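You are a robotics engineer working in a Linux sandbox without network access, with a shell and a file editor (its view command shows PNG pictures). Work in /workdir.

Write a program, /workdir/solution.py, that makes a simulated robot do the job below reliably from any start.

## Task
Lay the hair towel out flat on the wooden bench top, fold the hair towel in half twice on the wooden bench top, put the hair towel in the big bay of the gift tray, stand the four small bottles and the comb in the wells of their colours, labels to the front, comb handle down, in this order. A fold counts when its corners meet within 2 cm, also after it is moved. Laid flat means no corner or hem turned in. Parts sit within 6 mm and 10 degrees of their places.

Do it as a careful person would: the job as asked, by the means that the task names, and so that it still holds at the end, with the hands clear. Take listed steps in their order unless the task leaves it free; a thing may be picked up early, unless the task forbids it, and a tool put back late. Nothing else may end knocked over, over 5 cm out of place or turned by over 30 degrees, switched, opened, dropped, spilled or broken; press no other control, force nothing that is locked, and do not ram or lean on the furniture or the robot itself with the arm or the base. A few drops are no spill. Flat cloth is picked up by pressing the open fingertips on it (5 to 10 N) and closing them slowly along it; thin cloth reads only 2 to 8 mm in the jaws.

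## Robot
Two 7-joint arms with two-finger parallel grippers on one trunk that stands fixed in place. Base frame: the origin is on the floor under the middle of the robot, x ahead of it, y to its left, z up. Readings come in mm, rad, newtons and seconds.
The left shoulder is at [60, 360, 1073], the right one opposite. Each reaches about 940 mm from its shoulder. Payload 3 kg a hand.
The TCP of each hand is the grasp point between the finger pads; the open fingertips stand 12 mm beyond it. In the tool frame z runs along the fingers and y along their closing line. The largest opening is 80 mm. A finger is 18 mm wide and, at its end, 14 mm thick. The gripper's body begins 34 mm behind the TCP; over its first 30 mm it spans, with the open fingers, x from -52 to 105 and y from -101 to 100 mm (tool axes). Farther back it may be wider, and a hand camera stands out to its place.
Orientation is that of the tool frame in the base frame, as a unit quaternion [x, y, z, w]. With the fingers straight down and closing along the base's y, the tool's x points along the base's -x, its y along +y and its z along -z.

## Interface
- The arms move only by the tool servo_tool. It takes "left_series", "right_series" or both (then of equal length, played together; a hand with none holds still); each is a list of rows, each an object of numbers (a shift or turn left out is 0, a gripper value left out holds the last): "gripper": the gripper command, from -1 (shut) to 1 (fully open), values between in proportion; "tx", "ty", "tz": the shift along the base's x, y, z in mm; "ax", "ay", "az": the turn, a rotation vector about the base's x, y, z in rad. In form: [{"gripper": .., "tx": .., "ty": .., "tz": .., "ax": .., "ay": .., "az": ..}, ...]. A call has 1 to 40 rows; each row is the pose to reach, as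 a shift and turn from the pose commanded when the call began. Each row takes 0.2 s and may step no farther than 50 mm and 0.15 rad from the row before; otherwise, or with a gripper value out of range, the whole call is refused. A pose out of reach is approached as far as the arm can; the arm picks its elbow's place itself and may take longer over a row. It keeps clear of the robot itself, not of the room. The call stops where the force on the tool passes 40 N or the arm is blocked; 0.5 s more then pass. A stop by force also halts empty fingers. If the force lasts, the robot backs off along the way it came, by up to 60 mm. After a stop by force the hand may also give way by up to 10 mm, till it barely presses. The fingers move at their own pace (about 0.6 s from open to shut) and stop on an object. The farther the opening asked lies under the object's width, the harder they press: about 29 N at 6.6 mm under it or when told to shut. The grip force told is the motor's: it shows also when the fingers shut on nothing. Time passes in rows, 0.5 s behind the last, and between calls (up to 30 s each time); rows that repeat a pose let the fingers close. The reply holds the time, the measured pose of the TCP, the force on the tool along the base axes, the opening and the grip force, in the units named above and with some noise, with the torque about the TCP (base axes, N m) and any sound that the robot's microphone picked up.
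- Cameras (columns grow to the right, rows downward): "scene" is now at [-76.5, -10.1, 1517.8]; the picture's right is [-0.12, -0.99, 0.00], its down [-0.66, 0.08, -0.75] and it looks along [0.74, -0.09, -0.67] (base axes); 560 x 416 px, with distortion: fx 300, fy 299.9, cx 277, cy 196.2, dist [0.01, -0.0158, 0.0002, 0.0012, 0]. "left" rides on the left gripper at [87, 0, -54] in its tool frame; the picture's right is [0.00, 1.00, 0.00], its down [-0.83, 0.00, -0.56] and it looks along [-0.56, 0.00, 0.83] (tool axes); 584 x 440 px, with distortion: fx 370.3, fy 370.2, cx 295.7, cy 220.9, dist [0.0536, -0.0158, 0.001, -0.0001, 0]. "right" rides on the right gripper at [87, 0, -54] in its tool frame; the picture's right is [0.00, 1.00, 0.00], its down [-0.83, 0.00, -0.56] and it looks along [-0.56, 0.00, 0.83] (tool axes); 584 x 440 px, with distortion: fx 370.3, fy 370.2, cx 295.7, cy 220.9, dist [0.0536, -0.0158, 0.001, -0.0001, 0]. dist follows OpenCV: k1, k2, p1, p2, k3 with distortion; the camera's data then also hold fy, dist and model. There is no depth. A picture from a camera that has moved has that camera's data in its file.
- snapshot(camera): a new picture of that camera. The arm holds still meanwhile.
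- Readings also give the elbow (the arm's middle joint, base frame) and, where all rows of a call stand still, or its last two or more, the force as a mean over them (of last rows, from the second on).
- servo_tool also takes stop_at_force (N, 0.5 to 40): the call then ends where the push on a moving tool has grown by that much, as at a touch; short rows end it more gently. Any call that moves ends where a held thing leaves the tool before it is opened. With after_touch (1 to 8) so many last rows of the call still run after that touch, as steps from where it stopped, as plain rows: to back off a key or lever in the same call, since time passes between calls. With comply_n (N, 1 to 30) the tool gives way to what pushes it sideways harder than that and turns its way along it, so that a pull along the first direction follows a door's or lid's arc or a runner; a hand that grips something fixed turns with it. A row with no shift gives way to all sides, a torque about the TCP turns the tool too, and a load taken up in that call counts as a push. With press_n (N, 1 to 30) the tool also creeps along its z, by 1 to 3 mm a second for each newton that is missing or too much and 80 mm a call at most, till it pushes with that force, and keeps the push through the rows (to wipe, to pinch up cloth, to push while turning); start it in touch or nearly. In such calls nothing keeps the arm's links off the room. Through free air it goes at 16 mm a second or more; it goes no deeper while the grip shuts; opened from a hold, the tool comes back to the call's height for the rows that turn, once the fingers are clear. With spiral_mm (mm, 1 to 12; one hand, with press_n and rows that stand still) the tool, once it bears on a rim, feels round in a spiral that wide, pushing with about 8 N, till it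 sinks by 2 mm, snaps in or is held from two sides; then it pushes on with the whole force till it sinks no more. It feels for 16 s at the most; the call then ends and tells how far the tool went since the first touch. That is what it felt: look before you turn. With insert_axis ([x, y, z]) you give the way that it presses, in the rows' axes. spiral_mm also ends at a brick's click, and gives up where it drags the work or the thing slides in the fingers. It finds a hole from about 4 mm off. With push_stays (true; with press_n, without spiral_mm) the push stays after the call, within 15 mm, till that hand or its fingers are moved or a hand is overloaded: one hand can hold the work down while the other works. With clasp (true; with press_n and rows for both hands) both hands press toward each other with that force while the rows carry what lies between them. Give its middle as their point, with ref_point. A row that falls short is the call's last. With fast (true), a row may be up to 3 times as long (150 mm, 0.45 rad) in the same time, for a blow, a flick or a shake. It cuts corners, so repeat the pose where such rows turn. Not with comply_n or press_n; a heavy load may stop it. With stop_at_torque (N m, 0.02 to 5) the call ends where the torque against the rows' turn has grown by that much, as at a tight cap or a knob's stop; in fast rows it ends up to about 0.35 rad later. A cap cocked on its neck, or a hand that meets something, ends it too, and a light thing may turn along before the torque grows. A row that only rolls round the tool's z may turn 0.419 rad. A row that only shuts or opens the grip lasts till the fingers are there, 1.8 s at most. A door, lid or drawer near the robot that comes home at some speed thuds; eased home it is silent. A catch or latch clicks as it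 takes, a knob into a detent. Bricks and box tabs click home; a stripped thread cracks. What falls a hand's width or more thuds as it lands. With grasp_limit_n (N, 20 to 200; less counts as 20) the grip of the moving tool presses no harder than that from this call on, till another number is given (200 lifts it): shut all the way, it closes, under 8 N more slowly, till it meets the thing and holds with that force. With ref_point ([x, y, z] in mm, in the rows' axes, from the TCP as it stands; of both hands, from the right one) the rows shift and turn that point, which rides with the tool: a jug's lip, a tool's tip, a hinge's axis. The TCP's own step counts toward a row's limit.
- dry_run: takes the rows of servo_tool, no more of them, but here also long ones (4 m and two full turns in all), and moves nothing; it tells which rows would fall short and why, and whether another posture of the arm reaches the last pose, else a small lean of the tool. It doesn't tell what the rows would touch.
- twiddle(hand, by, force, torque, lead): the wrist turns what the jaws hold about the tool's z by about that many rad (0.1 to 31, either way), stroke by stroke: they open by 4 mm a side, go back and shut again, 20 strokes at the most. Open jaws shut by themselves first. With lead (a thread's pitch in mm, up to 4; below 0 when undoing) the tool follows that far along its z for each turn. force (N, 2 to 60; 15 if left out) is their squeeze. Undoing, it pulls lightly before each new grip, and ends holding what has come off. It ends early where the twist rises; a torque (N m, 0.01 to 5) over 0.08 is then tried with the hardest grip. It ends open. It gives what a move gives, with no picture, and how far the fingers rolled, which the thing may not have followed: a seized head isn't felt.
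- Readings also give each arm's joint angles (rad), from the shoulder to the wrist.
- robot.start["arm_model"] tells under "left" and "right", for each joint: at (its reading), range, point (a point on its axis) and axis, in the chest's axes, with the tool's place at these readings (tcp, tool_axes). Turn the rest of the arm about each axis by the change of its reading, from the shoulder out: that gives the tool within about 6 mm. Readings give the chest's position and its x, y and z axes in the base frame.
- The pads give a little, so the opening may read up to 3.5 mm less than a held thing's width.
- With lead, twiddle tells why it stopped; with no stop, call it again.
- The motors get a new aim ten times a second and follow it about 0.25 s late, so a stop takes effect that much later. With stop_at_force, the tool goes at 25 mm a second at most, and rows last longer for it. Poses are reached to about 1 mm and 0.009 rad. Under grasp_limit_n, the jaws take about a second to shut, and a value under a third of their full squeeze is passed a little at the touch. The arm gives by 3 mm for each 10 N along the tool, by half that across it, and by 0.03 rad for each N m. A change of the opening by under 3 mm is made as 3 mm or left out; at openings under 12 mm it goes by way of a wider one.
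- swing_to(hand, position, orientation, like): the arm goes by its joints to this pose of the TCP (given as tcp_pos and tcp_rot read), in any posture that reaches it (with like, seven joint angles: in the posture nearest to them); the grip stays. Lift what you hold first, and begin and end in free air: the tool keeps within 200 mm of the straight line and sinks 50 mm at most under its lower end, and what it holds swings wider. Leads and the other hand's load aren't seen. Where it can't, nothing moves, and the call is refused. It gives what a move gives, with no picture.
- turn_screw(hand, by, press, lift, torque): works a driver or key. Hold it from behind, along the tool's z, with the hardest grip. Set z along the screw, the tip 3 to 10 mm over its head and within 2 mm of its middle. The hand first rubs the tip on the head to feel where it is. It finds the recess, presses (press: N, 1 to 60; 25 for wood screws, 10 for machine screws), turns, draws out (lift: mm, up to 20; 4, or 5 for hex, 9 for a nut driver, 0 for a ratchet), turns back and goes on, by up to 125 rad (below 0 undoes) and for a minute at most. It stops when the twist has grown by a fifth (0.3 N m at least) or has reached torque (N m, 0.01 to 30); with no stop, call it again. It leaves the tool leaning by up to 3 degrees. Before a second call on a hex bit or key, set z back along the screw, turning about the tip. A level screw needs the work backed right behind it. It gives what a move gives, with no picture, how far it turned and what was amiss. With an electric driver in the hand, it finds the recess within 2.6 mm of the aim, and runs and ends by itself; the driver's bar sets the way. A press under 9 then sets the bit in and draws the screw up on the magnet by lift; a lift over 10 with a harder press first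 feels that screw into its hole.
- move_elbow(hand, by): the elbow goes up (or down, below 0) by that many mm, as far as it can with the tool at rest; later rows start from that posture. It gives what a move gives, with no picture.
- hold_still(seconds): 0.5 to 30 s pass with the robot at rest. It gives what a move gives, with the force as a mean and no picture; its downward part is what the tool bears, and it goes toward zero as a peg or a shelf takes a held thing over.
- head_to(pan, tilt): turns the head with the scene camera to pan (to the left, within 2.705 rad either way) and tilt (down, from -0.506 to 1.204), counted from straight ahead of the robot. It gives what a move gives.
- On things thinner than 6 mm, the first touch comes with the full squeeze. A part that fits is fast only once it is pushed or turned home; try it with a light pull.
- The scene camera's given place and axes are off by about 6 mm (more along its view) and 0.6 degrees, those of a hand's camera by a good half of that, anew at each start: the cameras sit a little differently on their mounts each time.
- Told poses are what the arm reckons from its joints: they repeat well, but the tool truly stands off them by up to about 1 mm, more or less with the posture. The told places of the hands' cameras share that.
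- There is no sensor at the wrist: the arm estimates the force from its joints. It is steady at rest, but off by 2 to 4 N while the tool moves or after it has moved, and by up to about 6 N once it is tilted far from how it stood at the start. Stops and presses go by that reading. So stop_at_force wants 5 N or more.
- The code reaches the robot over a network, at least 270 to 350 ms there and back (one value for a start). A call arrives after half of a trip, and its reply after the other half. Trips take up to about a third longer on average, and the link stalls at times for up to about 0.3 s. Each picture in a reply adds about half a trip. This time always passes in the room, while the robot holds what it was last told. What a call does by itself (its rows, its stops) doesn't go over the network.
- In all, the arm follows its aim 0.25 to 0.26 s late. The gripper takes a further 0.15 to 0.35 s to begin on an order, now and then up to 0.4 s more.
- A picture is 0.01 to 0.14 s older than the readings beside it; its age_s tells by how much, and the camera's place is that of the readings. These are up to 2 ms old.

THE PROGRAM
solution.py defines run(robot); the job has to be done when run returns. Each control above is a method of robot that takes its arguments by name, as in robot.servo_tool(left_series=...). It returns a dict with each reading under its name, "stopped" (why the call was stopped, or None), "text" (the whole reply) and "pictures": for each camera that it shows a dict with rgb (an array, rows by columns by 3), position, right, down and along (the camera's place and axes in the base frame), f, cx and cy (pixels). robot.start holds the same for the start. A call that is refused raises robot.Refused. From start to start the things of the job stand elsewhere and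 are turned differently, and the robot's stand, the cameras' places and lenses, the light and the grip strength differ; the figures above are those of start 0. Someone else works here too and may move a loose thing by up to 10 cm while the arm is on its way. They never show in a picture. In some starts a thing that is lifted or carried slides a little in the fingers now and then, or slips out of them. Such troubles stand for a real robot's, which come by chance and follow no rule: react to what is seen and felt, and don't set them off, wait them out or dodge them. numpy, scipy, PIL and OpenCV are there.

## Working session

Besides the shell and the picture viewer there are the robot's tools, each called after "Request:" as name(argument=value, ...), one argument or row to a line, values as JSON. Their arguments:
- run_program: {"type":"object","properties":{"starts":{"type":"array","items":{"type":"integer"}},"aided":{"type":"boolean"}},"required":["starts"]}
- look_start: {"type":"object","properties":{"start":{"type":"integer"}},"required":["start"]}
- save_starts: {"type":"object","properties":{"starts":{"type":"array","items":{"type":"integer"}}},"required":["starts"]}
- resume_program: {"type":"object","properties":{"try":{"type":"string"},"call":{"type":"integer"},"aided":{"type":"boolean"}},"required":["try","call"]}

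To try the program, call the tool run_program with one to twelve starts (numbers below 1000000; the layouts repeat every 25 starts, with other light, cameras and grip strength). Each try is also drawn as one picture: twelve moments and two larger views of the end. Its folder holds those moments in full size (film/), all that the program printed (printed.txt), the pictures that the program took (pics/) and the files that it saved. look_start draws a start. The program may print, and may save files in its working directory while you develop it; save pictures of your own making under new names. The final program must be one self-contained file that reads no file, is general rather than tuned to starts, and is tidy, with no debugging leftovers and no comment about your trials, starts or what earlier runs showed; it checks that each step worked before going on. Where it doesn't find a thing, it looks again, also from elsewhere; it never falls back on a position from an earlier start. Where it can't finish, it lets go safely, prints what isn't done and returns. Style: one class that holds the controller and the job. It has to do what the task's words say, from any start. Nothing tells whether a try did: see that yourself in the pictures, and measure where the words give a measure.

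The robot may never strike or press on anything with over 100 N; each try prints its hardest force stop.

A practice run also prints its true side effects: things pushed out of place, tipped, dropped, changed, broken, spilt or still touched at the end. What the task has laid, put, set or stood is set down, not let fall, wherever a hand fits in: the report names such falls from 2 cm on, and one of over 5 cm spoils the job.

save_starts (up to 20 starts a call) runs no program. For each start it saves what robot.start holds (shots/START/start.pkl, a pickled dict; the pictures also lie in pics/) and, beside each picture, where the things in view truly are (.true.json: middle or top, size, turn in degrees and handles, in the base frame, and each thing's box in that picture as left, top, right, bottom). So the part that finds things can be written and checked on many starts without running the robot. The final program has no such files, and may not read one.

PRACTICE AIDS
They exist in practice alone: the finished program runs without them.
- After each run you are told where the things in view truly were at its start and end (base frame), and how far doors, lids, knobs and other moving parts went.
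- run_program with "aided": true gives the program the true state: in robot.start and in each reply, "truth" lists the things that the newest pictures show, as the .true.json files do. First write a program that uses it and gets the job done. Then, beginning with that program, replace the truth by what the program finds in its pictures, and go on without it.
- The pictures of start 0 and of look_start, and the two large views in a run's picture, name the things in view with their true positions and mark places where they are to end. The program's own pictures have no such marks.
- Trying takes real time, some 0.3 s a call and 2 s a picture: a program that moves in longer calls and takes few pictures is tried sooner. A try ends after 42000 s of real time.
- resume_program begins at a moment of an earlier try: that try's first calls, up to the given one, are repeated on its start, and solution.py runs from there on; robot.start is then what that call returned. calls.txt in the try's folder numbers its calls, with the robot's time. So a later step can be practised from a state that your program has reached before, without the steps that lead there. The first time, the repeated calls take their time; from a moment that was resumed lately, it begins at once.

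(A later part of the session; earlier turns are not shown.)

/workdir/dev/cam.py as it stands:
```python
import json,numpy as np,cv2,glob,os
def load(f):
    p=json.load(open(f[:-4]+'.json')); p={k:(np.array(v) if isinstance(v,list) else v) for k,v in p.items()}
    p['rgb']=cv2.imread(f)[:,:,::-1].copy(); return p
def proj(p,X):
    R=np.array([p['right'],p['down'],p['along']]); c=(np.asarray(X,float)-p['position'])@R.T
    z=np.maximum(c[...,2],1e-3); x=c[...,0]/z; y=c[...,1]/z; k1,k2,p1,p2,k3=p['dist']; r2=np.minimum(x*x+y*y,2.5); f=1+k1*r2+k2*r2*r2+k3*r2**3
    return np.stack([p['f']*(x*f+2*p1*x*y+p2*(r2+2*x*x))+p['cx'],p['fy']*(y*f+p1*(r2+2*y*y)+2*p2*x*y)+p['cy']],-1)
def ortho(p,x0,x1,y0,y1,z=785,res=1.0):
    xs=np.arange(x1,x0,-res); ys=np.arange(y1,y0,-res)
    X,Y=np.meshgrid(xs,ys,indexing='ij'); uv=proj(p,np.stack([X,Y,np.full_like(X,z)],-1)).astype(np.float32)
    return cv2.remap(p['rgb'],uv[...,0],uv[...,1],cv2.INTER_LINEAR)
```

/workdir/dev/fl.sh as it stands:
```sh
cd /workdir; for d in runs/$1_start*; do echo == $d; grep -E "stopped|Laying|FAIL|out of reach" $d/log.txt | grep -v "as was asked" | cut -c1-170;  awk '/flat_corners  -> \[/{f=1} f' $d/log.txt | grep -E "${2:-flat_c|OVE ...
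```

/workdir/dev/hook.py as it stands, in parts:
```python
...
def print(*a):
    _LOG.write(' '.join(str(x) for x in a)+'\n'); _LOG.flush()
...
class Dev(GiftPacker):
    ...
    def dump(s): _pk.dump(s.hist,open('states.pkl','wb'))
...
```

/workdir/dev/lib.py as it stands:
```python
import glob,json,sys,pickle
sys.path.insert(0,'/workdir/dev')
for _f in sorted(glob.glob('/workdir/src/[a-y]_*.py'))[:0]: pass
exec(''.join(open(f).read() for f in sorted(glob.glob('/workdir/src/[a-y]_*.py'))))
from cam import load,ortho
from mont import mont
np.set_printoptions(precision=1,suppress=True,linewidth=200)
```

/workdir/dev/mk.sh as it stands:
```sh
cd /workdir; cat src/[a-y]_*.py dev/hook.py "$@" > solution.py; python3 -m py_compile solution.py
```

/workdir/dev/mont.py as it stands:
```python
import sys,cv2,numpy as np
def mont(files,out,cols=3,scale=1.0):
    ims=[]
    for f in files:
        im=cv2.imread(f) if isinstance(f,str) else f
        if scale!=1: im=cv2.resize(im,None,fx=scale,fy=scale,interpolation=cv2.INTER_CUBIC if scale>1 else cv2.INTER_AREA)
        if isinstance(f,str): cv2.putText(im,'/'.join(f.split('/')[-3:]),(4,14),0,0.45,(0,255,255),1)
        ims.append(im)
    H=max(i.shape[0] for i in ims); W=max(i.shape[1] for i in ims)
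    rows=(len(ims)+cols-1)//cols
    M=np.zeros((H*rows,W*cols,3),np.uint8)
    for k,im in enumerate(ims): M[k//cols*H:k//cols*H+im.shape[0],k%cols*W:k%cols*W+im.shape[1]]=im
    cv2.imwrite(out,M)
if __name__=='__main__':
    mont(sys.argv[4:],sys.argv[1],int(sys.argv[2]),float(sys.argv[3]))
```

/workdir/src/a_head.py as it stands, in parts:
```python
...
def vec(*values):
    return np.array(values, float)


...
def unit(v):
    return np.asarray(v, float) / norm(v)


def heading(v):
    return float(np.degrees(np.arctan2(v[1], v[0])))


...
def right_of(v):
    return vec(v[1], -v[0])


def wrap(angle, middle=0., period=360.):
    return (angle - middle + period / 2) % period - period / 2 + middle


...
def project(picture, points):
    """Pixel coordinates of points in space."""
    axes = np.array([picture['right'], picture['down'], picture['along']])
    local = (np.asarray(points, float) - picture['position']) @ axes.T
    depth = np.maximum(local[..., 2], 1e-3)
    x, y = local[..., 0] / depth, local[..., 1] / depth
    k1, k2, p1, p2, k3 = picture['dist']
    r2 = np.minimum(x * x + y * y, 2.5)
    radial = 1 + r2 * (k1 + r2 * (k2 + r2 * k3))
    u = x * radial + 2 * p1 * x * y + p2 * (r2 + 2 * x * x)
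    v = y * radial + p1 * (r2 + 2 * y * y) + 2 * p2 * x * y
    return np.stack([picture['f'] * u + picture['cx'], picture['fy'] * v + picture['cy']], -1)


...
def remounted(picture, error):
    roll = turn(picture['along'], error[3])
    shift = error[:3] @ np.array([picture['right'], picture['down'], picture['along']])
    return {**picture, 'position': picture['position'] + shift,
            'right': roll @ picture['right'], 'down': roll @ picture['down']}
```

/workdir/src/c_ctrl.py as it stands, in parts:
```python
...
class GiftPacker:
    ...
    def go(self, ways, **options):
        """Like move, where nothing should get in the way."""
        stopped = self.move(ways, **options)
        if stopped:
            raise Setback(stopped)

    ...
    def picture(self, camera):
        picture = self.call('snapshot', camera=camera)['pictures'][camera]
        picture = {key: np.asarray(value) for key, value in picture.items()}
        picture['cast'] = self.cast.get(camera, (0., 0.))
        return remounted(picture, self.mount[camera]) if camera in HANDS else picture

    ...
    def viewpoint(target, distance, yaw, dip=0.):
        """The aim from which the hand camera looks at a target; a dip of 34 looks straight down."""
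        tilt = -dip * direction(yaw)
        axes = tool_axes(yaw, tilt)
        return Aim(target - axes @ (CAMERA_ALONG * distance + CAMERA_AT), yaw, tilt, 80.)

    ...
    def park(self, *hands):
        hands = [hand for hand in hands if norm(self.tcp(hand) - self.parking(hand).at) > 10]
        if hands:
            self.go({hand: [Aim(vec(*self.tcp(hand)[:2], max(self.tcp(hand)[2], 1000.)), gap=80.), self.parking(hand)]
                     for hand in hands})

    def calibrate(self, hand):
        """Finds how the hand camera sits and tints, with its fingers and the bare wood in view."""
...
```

View /tmp/m.png

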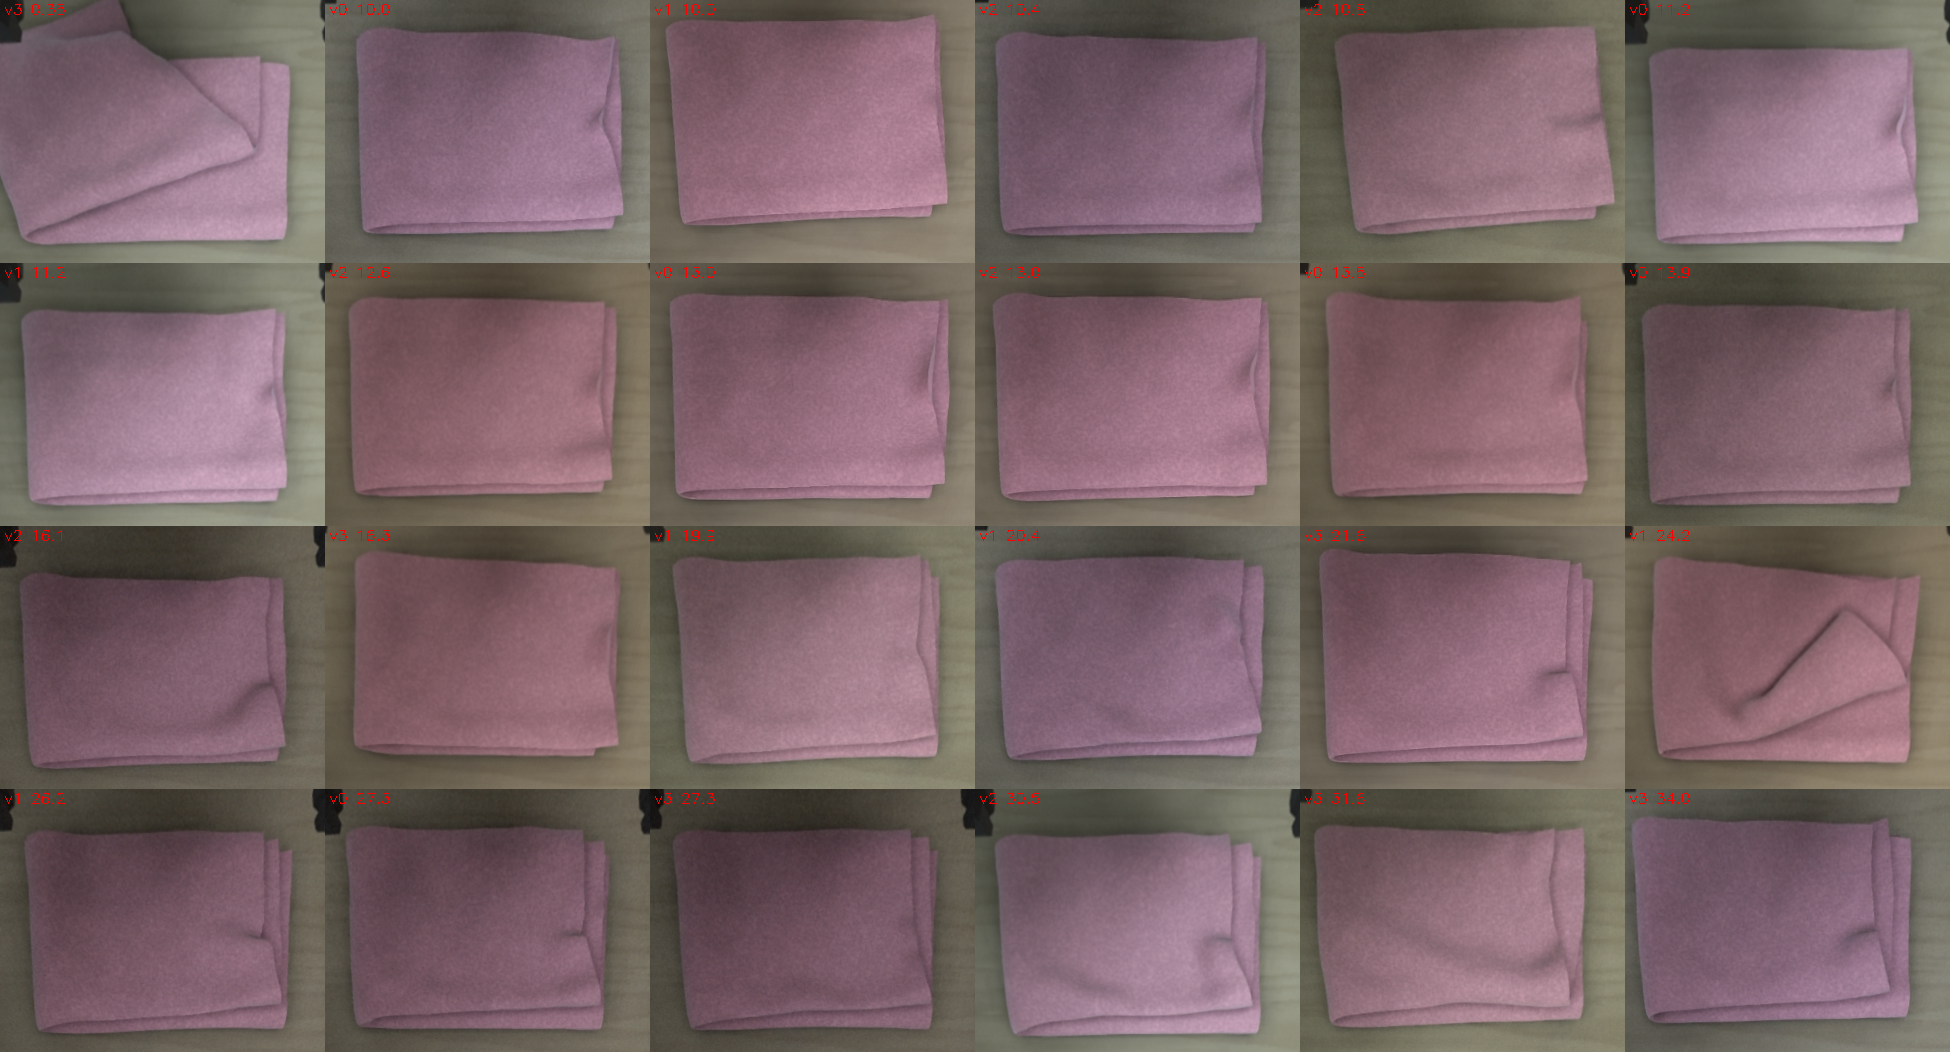

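```bash
cd /workdir && cat > dev/b1.py <<'E'
def run(robot):
    j=Dev(robot)
    for t in robot.start.get('truth',[]): j.seen[t['name']]=t
    y0=j.seen['wooden bench top']['top'][1]; j.lane=y0+15
    j.park('left'); j.picture('scene'); j.calibrate('right')
    print('mount',j.mount['right'].tolist(),'cast',j.cast['right'])
    def look(x,y,z,d,yaw,dip):
        j.go({'right':j.viewpoint(vec(x,y0+y,z),d,yaw,dip)},rest=1); j.picture('right')
    look(740,-90,800,420,0,10)
    look(835,-90,805,220,0,10)
    look(650,-370,800,480,0,20)
    look(650,-370,820,430,0,-10)
    look(650,-370,820,430,60,-5)
    look(650,-370,820,430,-50,-5)
    for n in ('mini shampoo','mini conditioner','hair oil','hair serum','comb'):
        c=j.seen[n]['centre']
        try: look(c[0],c[1]-y0,c[2],260,0,-5)
        except Setback as e: print(n,e)
    import json; json.dump(j.seen,open('seen.json','w'))
E
sh dev/mk.sh dev/b1.py
```

```text
(no output)
```

Request:
run_program(
  starts=[4,7,22],
  aided=true,
)

```text
start 4: the program ran to its end; ended at 42 s after 26 calls; force stops 0; side effects: none; picture: runs/030_start4/film.png
truly, at the start (base frame, mm): hair towel middle [684.0, 83.0, 808.0], its own corners [[792.0, 114.0, 783.0], [657.0, 66.0, 785.0], [588.0, 181.0, 784.0], [809.0, 26.0, 797.0]], 20% lying open; wooden bench top top [770.0, -150.0, 780.0], turned -90.0 degrees; big bay of the gift tray top [667.0, -240.0, 784.0], turned -90.0 degrees; mini shampoo middle [574.0, -400.0, 841.0], turned -165.0 degrees; mini conditioner middle [623.0, -489.0, 841.0], turned -103.0 degrees; hair oil middle [757.0, -491.0, 821.0], turned 128.0 degrees; hair serum middle [564.0, -511.0, 833.0], turned -88.0 degrees; comb middle [562.0, -454.0, 855.0], turned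 -88.0 degrees
truly, at the end (base frame, mm): hair towel middle [684.0, 83.0, 808.0], its own corners [[792.0, 114.0, 783.0], [657.0, 66.0, 785.0], [588.0, 181.0, 784.0], [809.0, 26.0, 797.0]], 20% lying open; wooden bench top top [770.0, -150.0, 780.0], turned -90.0 degrees; big bay of the gift tray top [667.0, -240.0, 784.0], turned -90.0 degrees; mini shampoo middle [574.0, -400.0, 841.0], turned -165.0 degrees; mini conditioner middle [623.0, -489.0, 841.0], turned -103.0 degrees; hair oil middle [757.0, -491.0, 821.0], turned 128.0 degrees; hair serum middle [564.0, -511.0, 833.0], turned -88.0 degrees; comb middle [562.0, -454.0, 855.0], turned -88.0 degrees; kit board middle [594.0, -450.0, 795.0], turned -88.0 degrees; gift tray middle [705.0, -240.0, 798.0], turned -90.0 degrees
truly, parts that move: flip lid turns from 0 (shut) to 165 (open) degrees: 0 at the start, 0 to 0 on the way, 0 at the end; flip lid turns from 0 (shut) to 165 (open) degrees: 0 at the start, 0 to 0 on the way, 0 at the end

start 7: the program ran to its end; ended at 44 s after 26 calls; force stops 0; side effects: none; picture: runs/030_start7/film.png
truly, at the start (base frame, mm): hair towel middle [720.0, 80.0, 810.0], its own corners [[822.0, 130.0, 783.0], [700.0, 52.0, 783.0], [613.0, 145.0, 783.0], [844.0, 68.0, 787.0]], 19% lying open; wooden bench top top [770.0, -150.0, 780.0], turned -90.0 degrees; big bay of the gift tray top [667.0, -240.0, 784.0], turned -90.0 degrees; mini shampoo middle [641.0, -613.0, 798.0], turned 2.0 degrees; mini conditioner middle [624.0, -493.0, 841.0], turned -105.0 degrees; hair oil middle [734.0, -442.0, 821.0], turned -175.0 degrees; hair serum middle [564.0, -512.0, 833.0], turned -90.0 degrees; comb middle [564.0, -456.0, 855.0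], turned -90.0 degrees; kit board middle [596.0, -452.0, 795.0], turned -90.0 degrees
truly, at the end (base frame, mm): hair towel middle [720.0, 80.0, 810.0], its own corners [[822.0, 130.0, 783.0], [700.0, 52.0, 783.0], [613.0, 145.0, 783.0], [844.0, 68.0, 787.0]], 19% lying open; wooden bench top top [770.0, -150.0, 780.0], turned -90.0 degrees; big bay of the gift tray top [667.0, -240.0, 784.0], turned -90.0 degrees; mini shampoo middle [641.0, -613.0, 798.0], turned 2.0 degrees; mini conditioner middle [624.0, -493.0, 841.0], turned -105.0 degrees; hair oil middle [734.0, -442.0, 821.0], turned -175.0 degrees; hair serum middle [564.0, -512.0, 833.0], turned -90.0 degrees; comb middle [564.0, -456.0, 855.0], turned -90.0 degrees; kit board middle [596.0, -452.0, 795.0], turned -90.0 degrees; gift tray middle [705.0, -240.0, 798.0], turned -90.0 degrees

start 22: the program ran to its end; ended at 42 s after 26 calls; force stops 0; side effects: none; picture: runs/030_start22/film.png
truly, at the start (base frame, mm): hair towel middle [653.0, 25.0, 808.0], its own corners [[765.0, 58.0, 783.0], [631.0, 9.0, 785.0], [557.0, 118.0, 784.0], [688.0, -64.0, 783.0]], 21% lying open; wooden bench top top [770.0, -250.0, 780.0], turned -90.0 degrees; big bay of the gift tray top [667.0, -340.0, 784.0], turned -90.0 degrees; mini shampoo middle [747.0, -607.0, 833.0], turned -76.0 degrees; mini conditioner middle [628.0, -595.0, 841.0], turned -105.0 degrees; hair oil middle [651.0, -688.0, 794.0], turned 180.0 degrees; hair serum middle [568.0, -615.0, 833.0], turned -90.0 degrees; comb middle [568.0, -559.0, 855.0], turned -90.0 degrees
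truly, at the end (base frame, mm): hair towel middle [653.0, 25.0, 808.0], its own corners [[765.0, 58.0, 783.0], [631.0, 9.0, 785.0], [557.0, 118.0, 784.0], [688.0, -64.0, 783.0]], 21% lying open; wooden bench top top [770.0, -250.0, 780.0], turned -90.0 degrees; big bay of the gift tray top [667.0, -340.0, 784.0], turned -90.0 degrees; mini shampoo middle [747.0, -607.0, 833.0], turned -76.0 degrees; mini conditioner middle [628.0, -595.0, 841.0], turned -105.0 degrees; hair oil middle [651.0, -688.0, 794.0], turned 180.0 degrees; hair serum middle [568.0, -615.0, 833.0], turned -90.0 degrees; comb middle [568.0, -559.0, 855.0], turned -90.0 degrees; kit board middle [600.0, -555.0, 795.0], turned -90.0 degrees; gift tray middle [705.0, -340.0, 798.0], turned -90.0 degrees
```

```bash
cd /workdir; ls runs/030_start4/pics | grep png | tr '\n' ' '; python3 dev/mont.py /tmp/m.png 3 1.1 $(ls runs/030_start4/pics/*right.png | sed -n 3,8p)
```

```text
000_left.png 000_right.png 000_scene.png 002_scene.png 004_right.png 007_right.png 010_right.png 012_right.png 015_right.png 017_right.png 020_right.png 022_right.png 025_right.png 027_right.png 029_right.png 032_right.png 
```

View /tmp/m.png

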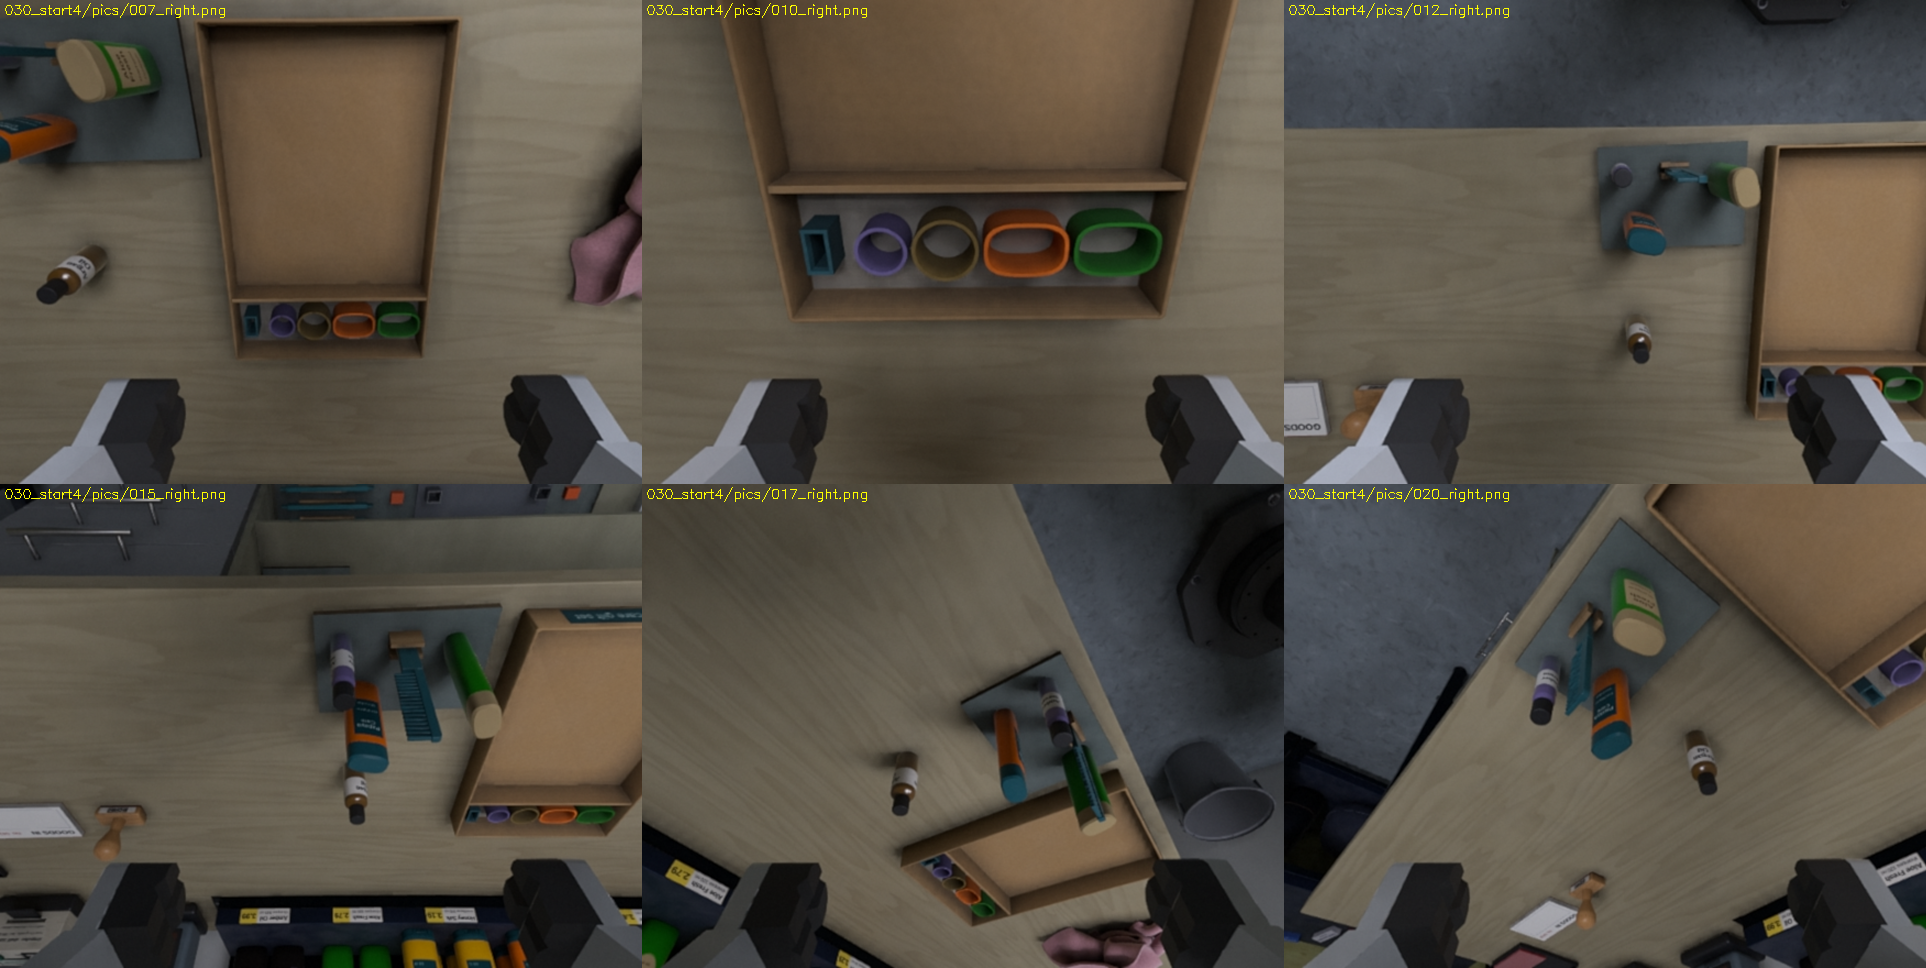

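```bash
cd /workdir && cat > dev/t.py <<'E'
exec(open('dev/lib.py').read())
def side(p,c,w=30,z0=775,z1=930,res=0.4):
    d=unit(np.r_[(c[:2]-p['position'][:2])]); r=np.r_[right_of(d),0]
    S,Z=np.meshgrid(np.arange(-w,w,res),np.arange(z1,z0,-res))
    P=np.r_[c[:2],0]+S[...,None]*r+Z[...,None]*vec(0,0,1)
    uv=project(p,P).astype(np.float32)
    return cv2.remap(p['rgb'],uv[...,0],uv[...,1],cv2.INTER_CUBIC)[:,:,::-1].copy(),heading(-d)
ims=[]
for st in (4,):
    d='runs/030_start%d'%st; seen=json.load(open(d+'/seen.json'))
    mount=np.array(eval(open(d+'/log.txt').read().split('mount ')[1].split(' cast')[0]))
    fs=sorted(glob.glob(d+'/pics/*right.png'))[5:]
    for n in ('mini shampoo','mini conditioner','hair oil','hair serum','comb'):
        for f in fs:
            p=remounted(load(f),mount); im,h=side(p,np.array(seen[n]['centre']))
            im=np.clip(im*1.5,0,255).astype(np.uint8)
            cv2.putText(im,'%d'%wrap(h-(seen[n]['yaw']-90)),(4,14),0,0.5,(0,0,255),1); ims.append(im)
mont(ims,'/tmp/m.png',16 if 0 else len(fs)*2-0,0.8)
E
python3 dev/t.py
```

```text
(no output)
```

View /tmp/m.png

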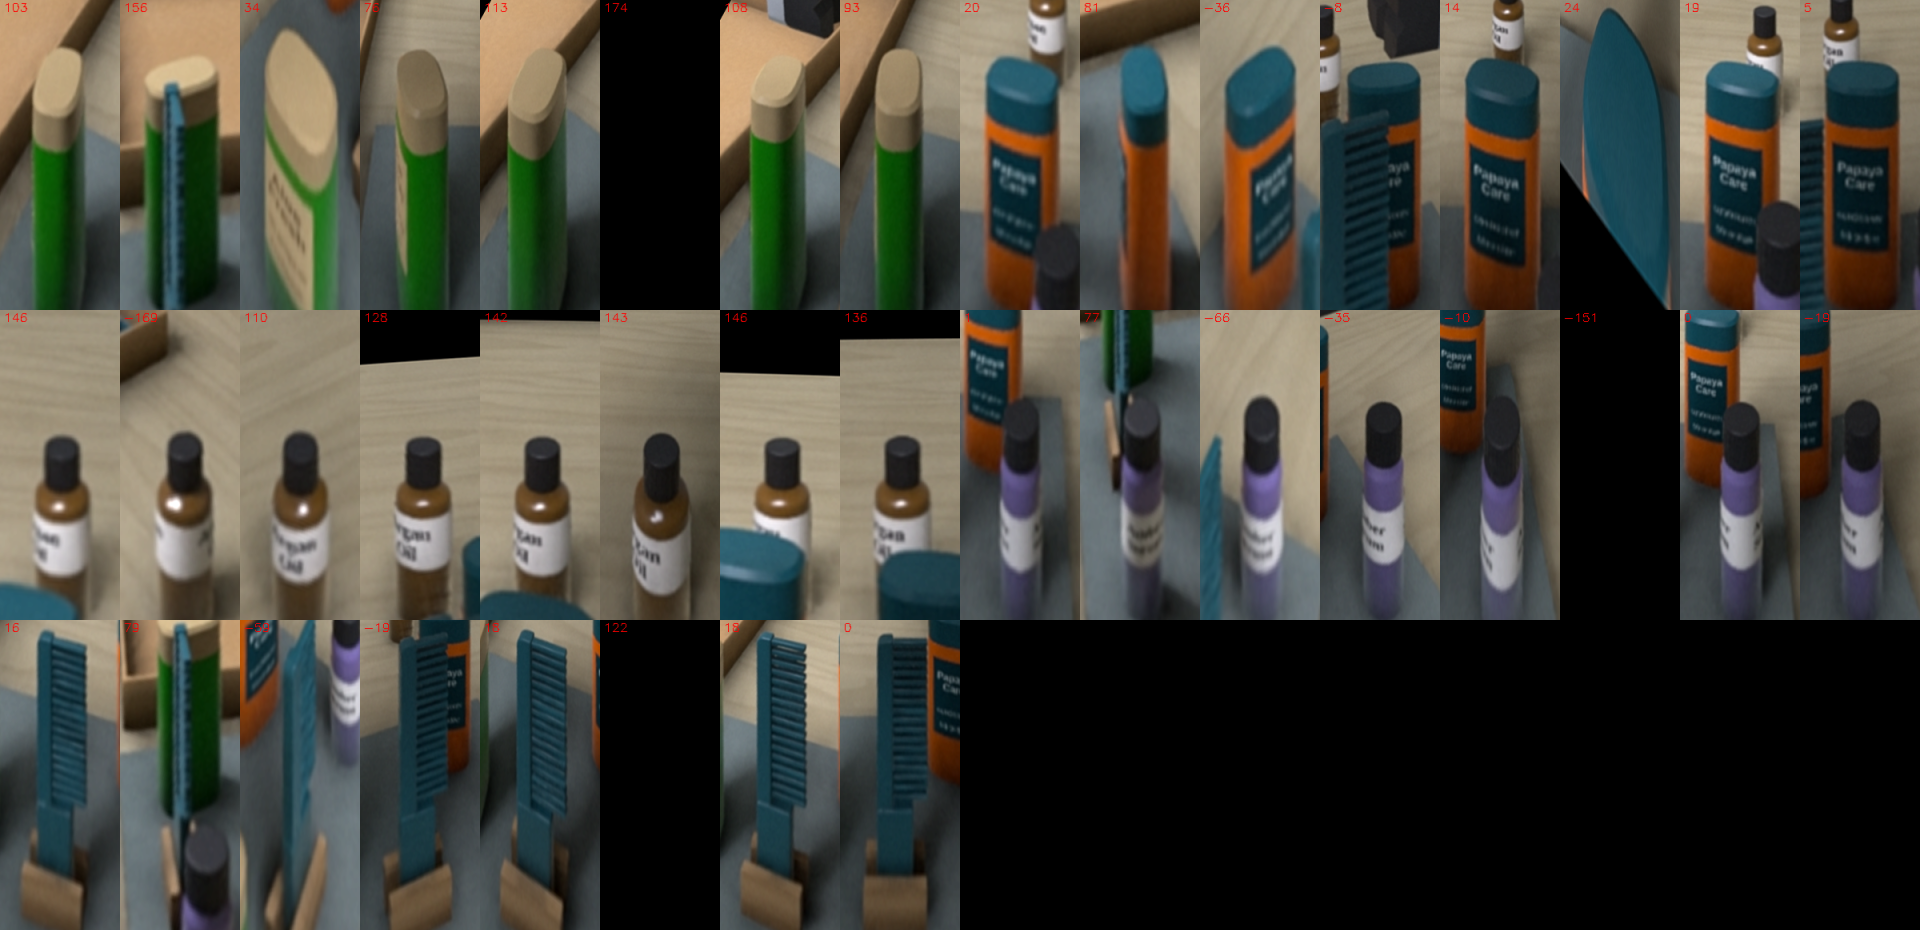

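```bash
cd /workdir && cat > dev/bl.py <<'E'
exec(open('dev/lib.py').read())
def pics(d,cam='right'):
    t=open(d+'/log.txt').read()
    mount=np.array(eval(t.split('mount ')[1].split(' cast')[0])); cast=eval(t.split(' cast ')[1].split('\n')[0].replace('np.float32','').replace('np.float64',''))
    out=[]
    for f in sorted(glob.glob(d+'/pics/*%s.png'%cam))[1:]:
        p=remounted(load(f),mount); p['cast']=cast; p['file']=f; out.append(p)
    return out
def grid(im,x0,x1,y0,y1,res,step=10):
    im=im.copy()
    for x in range(int(np.ceil(x0/step))*step,int(x1),step):
        r=int((x1-x)/res); cv2.line(im,(0,r),(8,r),(0,255,255),1); cv2.putText(im,str(x),(10,r+4),0,0.35,(0,255,255),1)
    for y in range(int(np.ceil(y0/step))*step,int(y1),step):
        c=int((y1-y)/res); cv2.line(im,(c,0),(c,8),(0,255,255),1); cv2.putText(im,str(y),(c-12,20),0,0.35,(0,255,255),1)
    return im
E
cat > dev/t.py <<'E'
exec(open('dev/bl.py').read())
P=pics('runs/030_start4')
ims=[]
for z in (806,):
  for k in (1,2,3):
    p=P[k]; print(p['position'])
    im=ortho(p,785,880,-355,-125,z,0.14)[:,:,::-1]; im=np.clip(im*1.5,0,255).astype(np.uint8)
    ims.append(grid(im,785,880,-355,-125,0.14))
mont(ims[:2],'/tmp/m.png',1,1)
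E
python3 dev/t.py
```

```text
[ 564.5 -244.9 1181.1]
[ 736.2 -246.  1007.7]
[ 528.6 -525.  1263.7]
```

View /tmp/m.png

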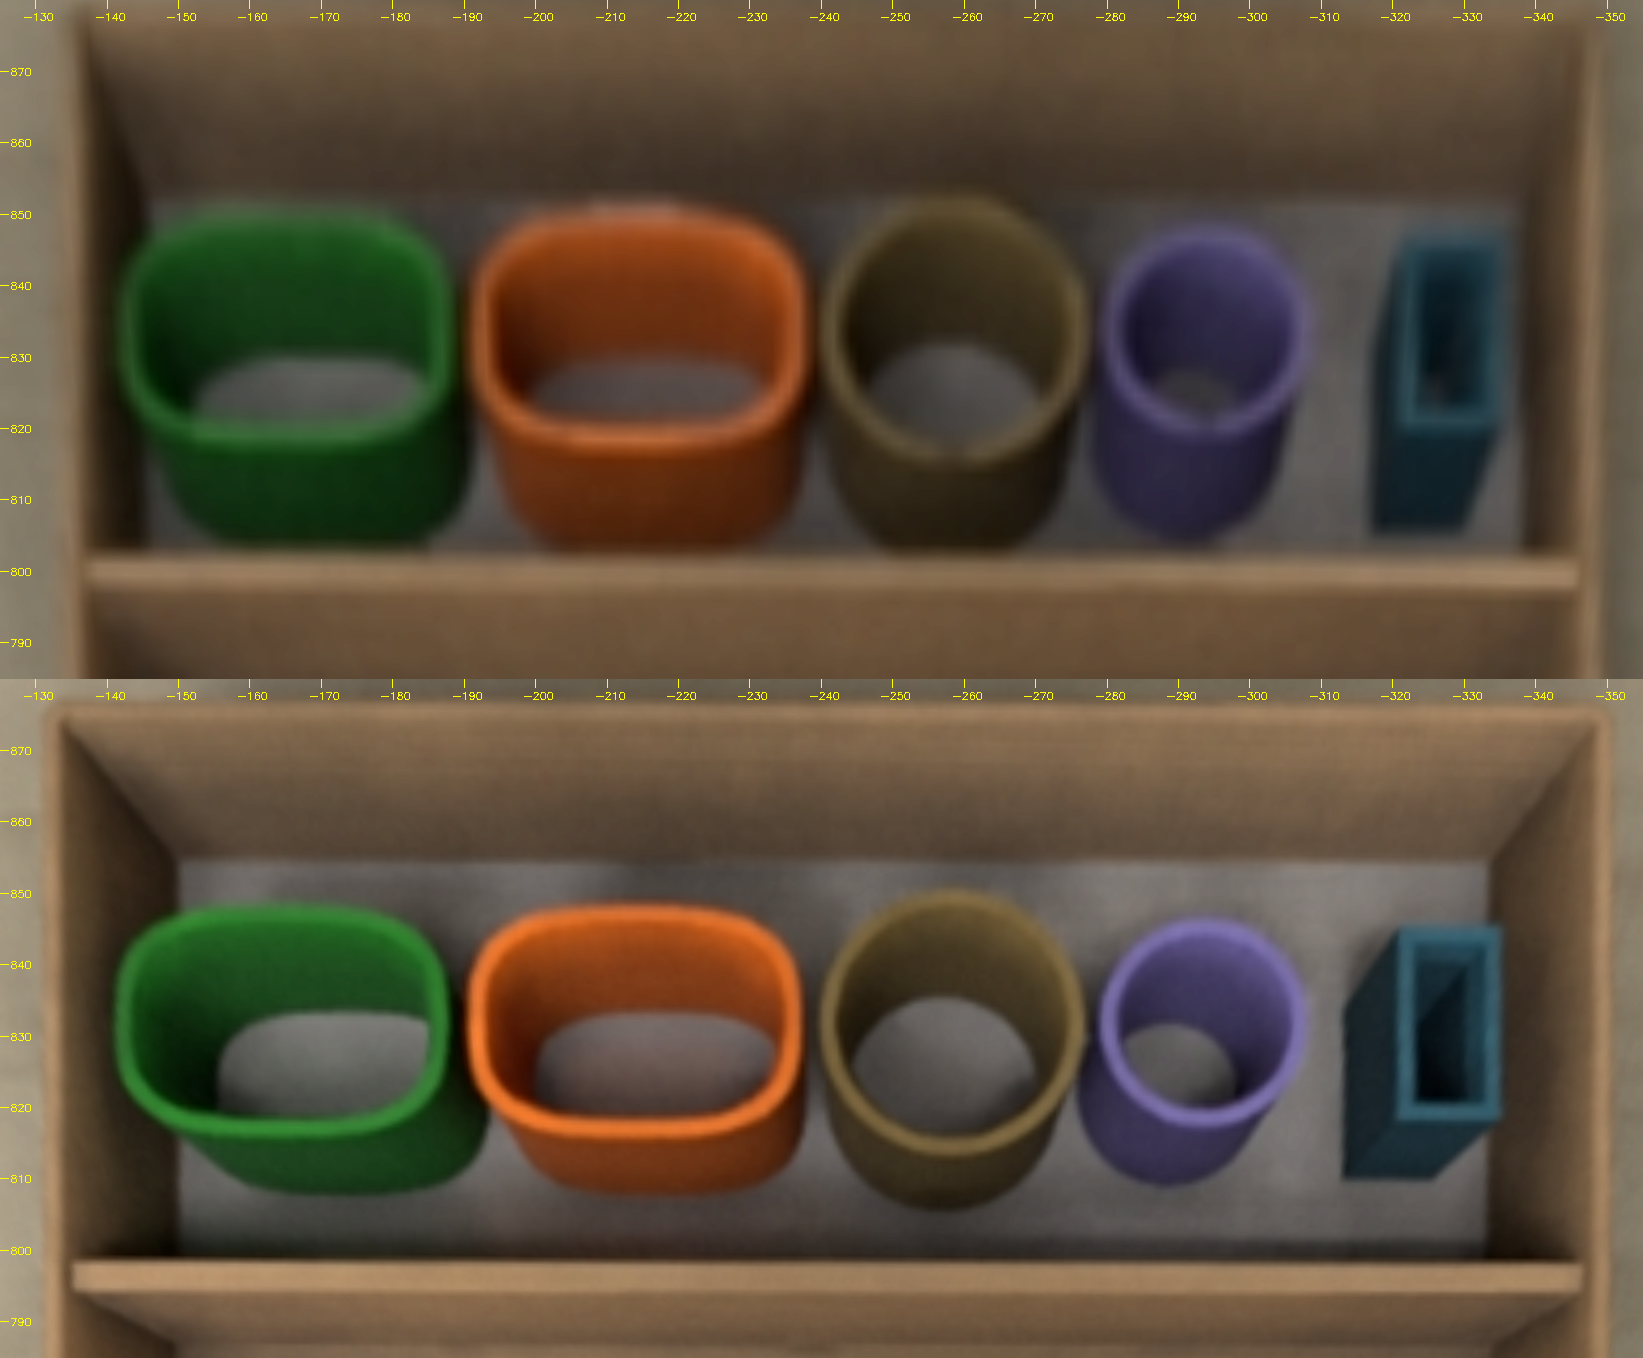

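```bash
cd /workdir && cat > dev/t.py <<'E'
exec(open('dev/bl.py').read())
# unwrap onto the surface: angle x height, and side view
def unwrap(p,foot,yaw,a,b,n,H,res=0.2,span=80):
    e=p['position']-foot; h=heading(e)
    th=np.radians(h+np.arange(-span,span,1.5)-yaw); z=np.arange(H+6,-6,-res)
    r=(np.abs(np.cos(th)/a)**n+np.abs(np.sin(th)/b)**n)**(-1/n)
    xy=np.stack([r*np.cos(th+np.radians(yaw)),r*np.sin(th+np.radians(yaw))],1)
    P=foot+np.concatenate([np.broadcast_to(xy,(len(z),)+xy.shape),np.broadcast_to(z[:,None,None],(len(z),len(th),1))],-1)
    uv=project(p,P).astype(np.float32)
    im=cv2.remap(p['rgb'],uv[...,0],uv[...,1],cv2.INTER_CUBIC)[:,:,::-1]
    im=np.clip(im*1.5,0,255).astype(np.uint8).copy()
    for zz in range(0,int(H),10):
        r=int((H+6-zz)/res); cv2.line(im,(0,r),(6,r),(0,255,255),1); cv2.putText(im,str(zz),(7,r+4),0,0.35,(0,255,255),1)
    return im
def side(p,foot,H,w=24,res=0.2):
    d=unit(np.r_[(foot[:2]-p['position'][:2])]); r=np.r_[right_of(d),0]
    S,Z=np.meshgrid(np.arange(-w,w,res),np.arange(H+6,-6,-res))
    P=foot+S[...,None]*r+Z[...,None]*vec(0,0,1)
    uv=project(p,P).astype(np.float32)
    im=cv2.remap(p['rgb'],uv[...,0],uv[...,1],cv2.INTER_CUBIC)[:,:,::-1]
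    im=np.clip(im*1.5,0,255).astype(np.uint8).copy()
    for s in range(-20,21,5): c=int((s+w)/res); cv2.line(im,(c,0),(c,14 if s%10==0 else 7),(0,255,255),1)
    for zz in range(0,int(H),10):
        r=int((H+6-zz)/res); cv2.line(im,(0,r),(6,r),(0,255,255),1); cv2.putText(im,str(zz),(7,r+4),0,0.35,(0,255,255),1)
    return im
ims=[]
for st,n,k,(a,b,e) in ((22,'mini shampoo',7,(11.5,18.5,3)),(22,'mini conditioner',8,(11.5,18.5,3)),(7,'hair oil',9,(14,14,2)),(22,'hair serum',10,(10,10,2)),(22,'comb',11,(3,12,6))):
    d='runs/030_start%d'%st; t=json.load(open(d+'/seen.json'))[n]; p=pics(d)[k]
    foot=vec(*t['centre'][:2],t['foot_top_z'][0]); H=t['size'][2]
    print(n,p['position']-foot)
    ims+=[np.hstack([side(p,foot,H),unwrap(p,foot,t['yaw']-90,a,b,e,H)])]
mont(ims,'/tmp/m.png',5,1)
E
python3 dev/t.py; python3 dev/mont.py /tmp/m2.png 2 1 runs/030_start7/pics/012_right.png runs/030_start7/pics/022_right.png runs/030_start22/pics/012_right.png runs/030_start22/pics/027_right.png
```

```text
mini shampoo [-167.2    3.4  255.5]
mini conditioner [-166.6    4.9  256.7]
hair oil [-168.2    1.7  240.5]
hair serum [-166.3    3.8  247.6]
comb [-166.4    4.4  271.3][ WARN:0@0.025] global loadsave.cpp:275 findDecoder imread_('runs/030_start22/pics/027_right.png'): can't open/read file: check file path/integrity
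Traceback (most recent call last):
  File "/workdir/dev/mont.py", line 15, in <module>
    mont(sys.argv[4:],sys.argv[1],int(sys.argv[2]),float(sys.argv[3]))
    ~~~~^^^^^^^^^^^^^^^^^^^^^^^^^^^^^^^^^^^^^^^^^^^^^^^^^^^^^^^^^^^^^^
  File "/workdir/dev/mont.py", line 9, in mont
    H=max(i.shape[0] for i in ims); W=max(i.shape[1] for i in ims)
  File "/workdir/dev/mont.py", line 9, in <genexpr>
    H=max(i.shape[0] for i in ims); W=max(i.shape[1] for i in ims)
          ^^^^^^^
AttributeError: 'NoneType' object has no attribute 'shape'
```

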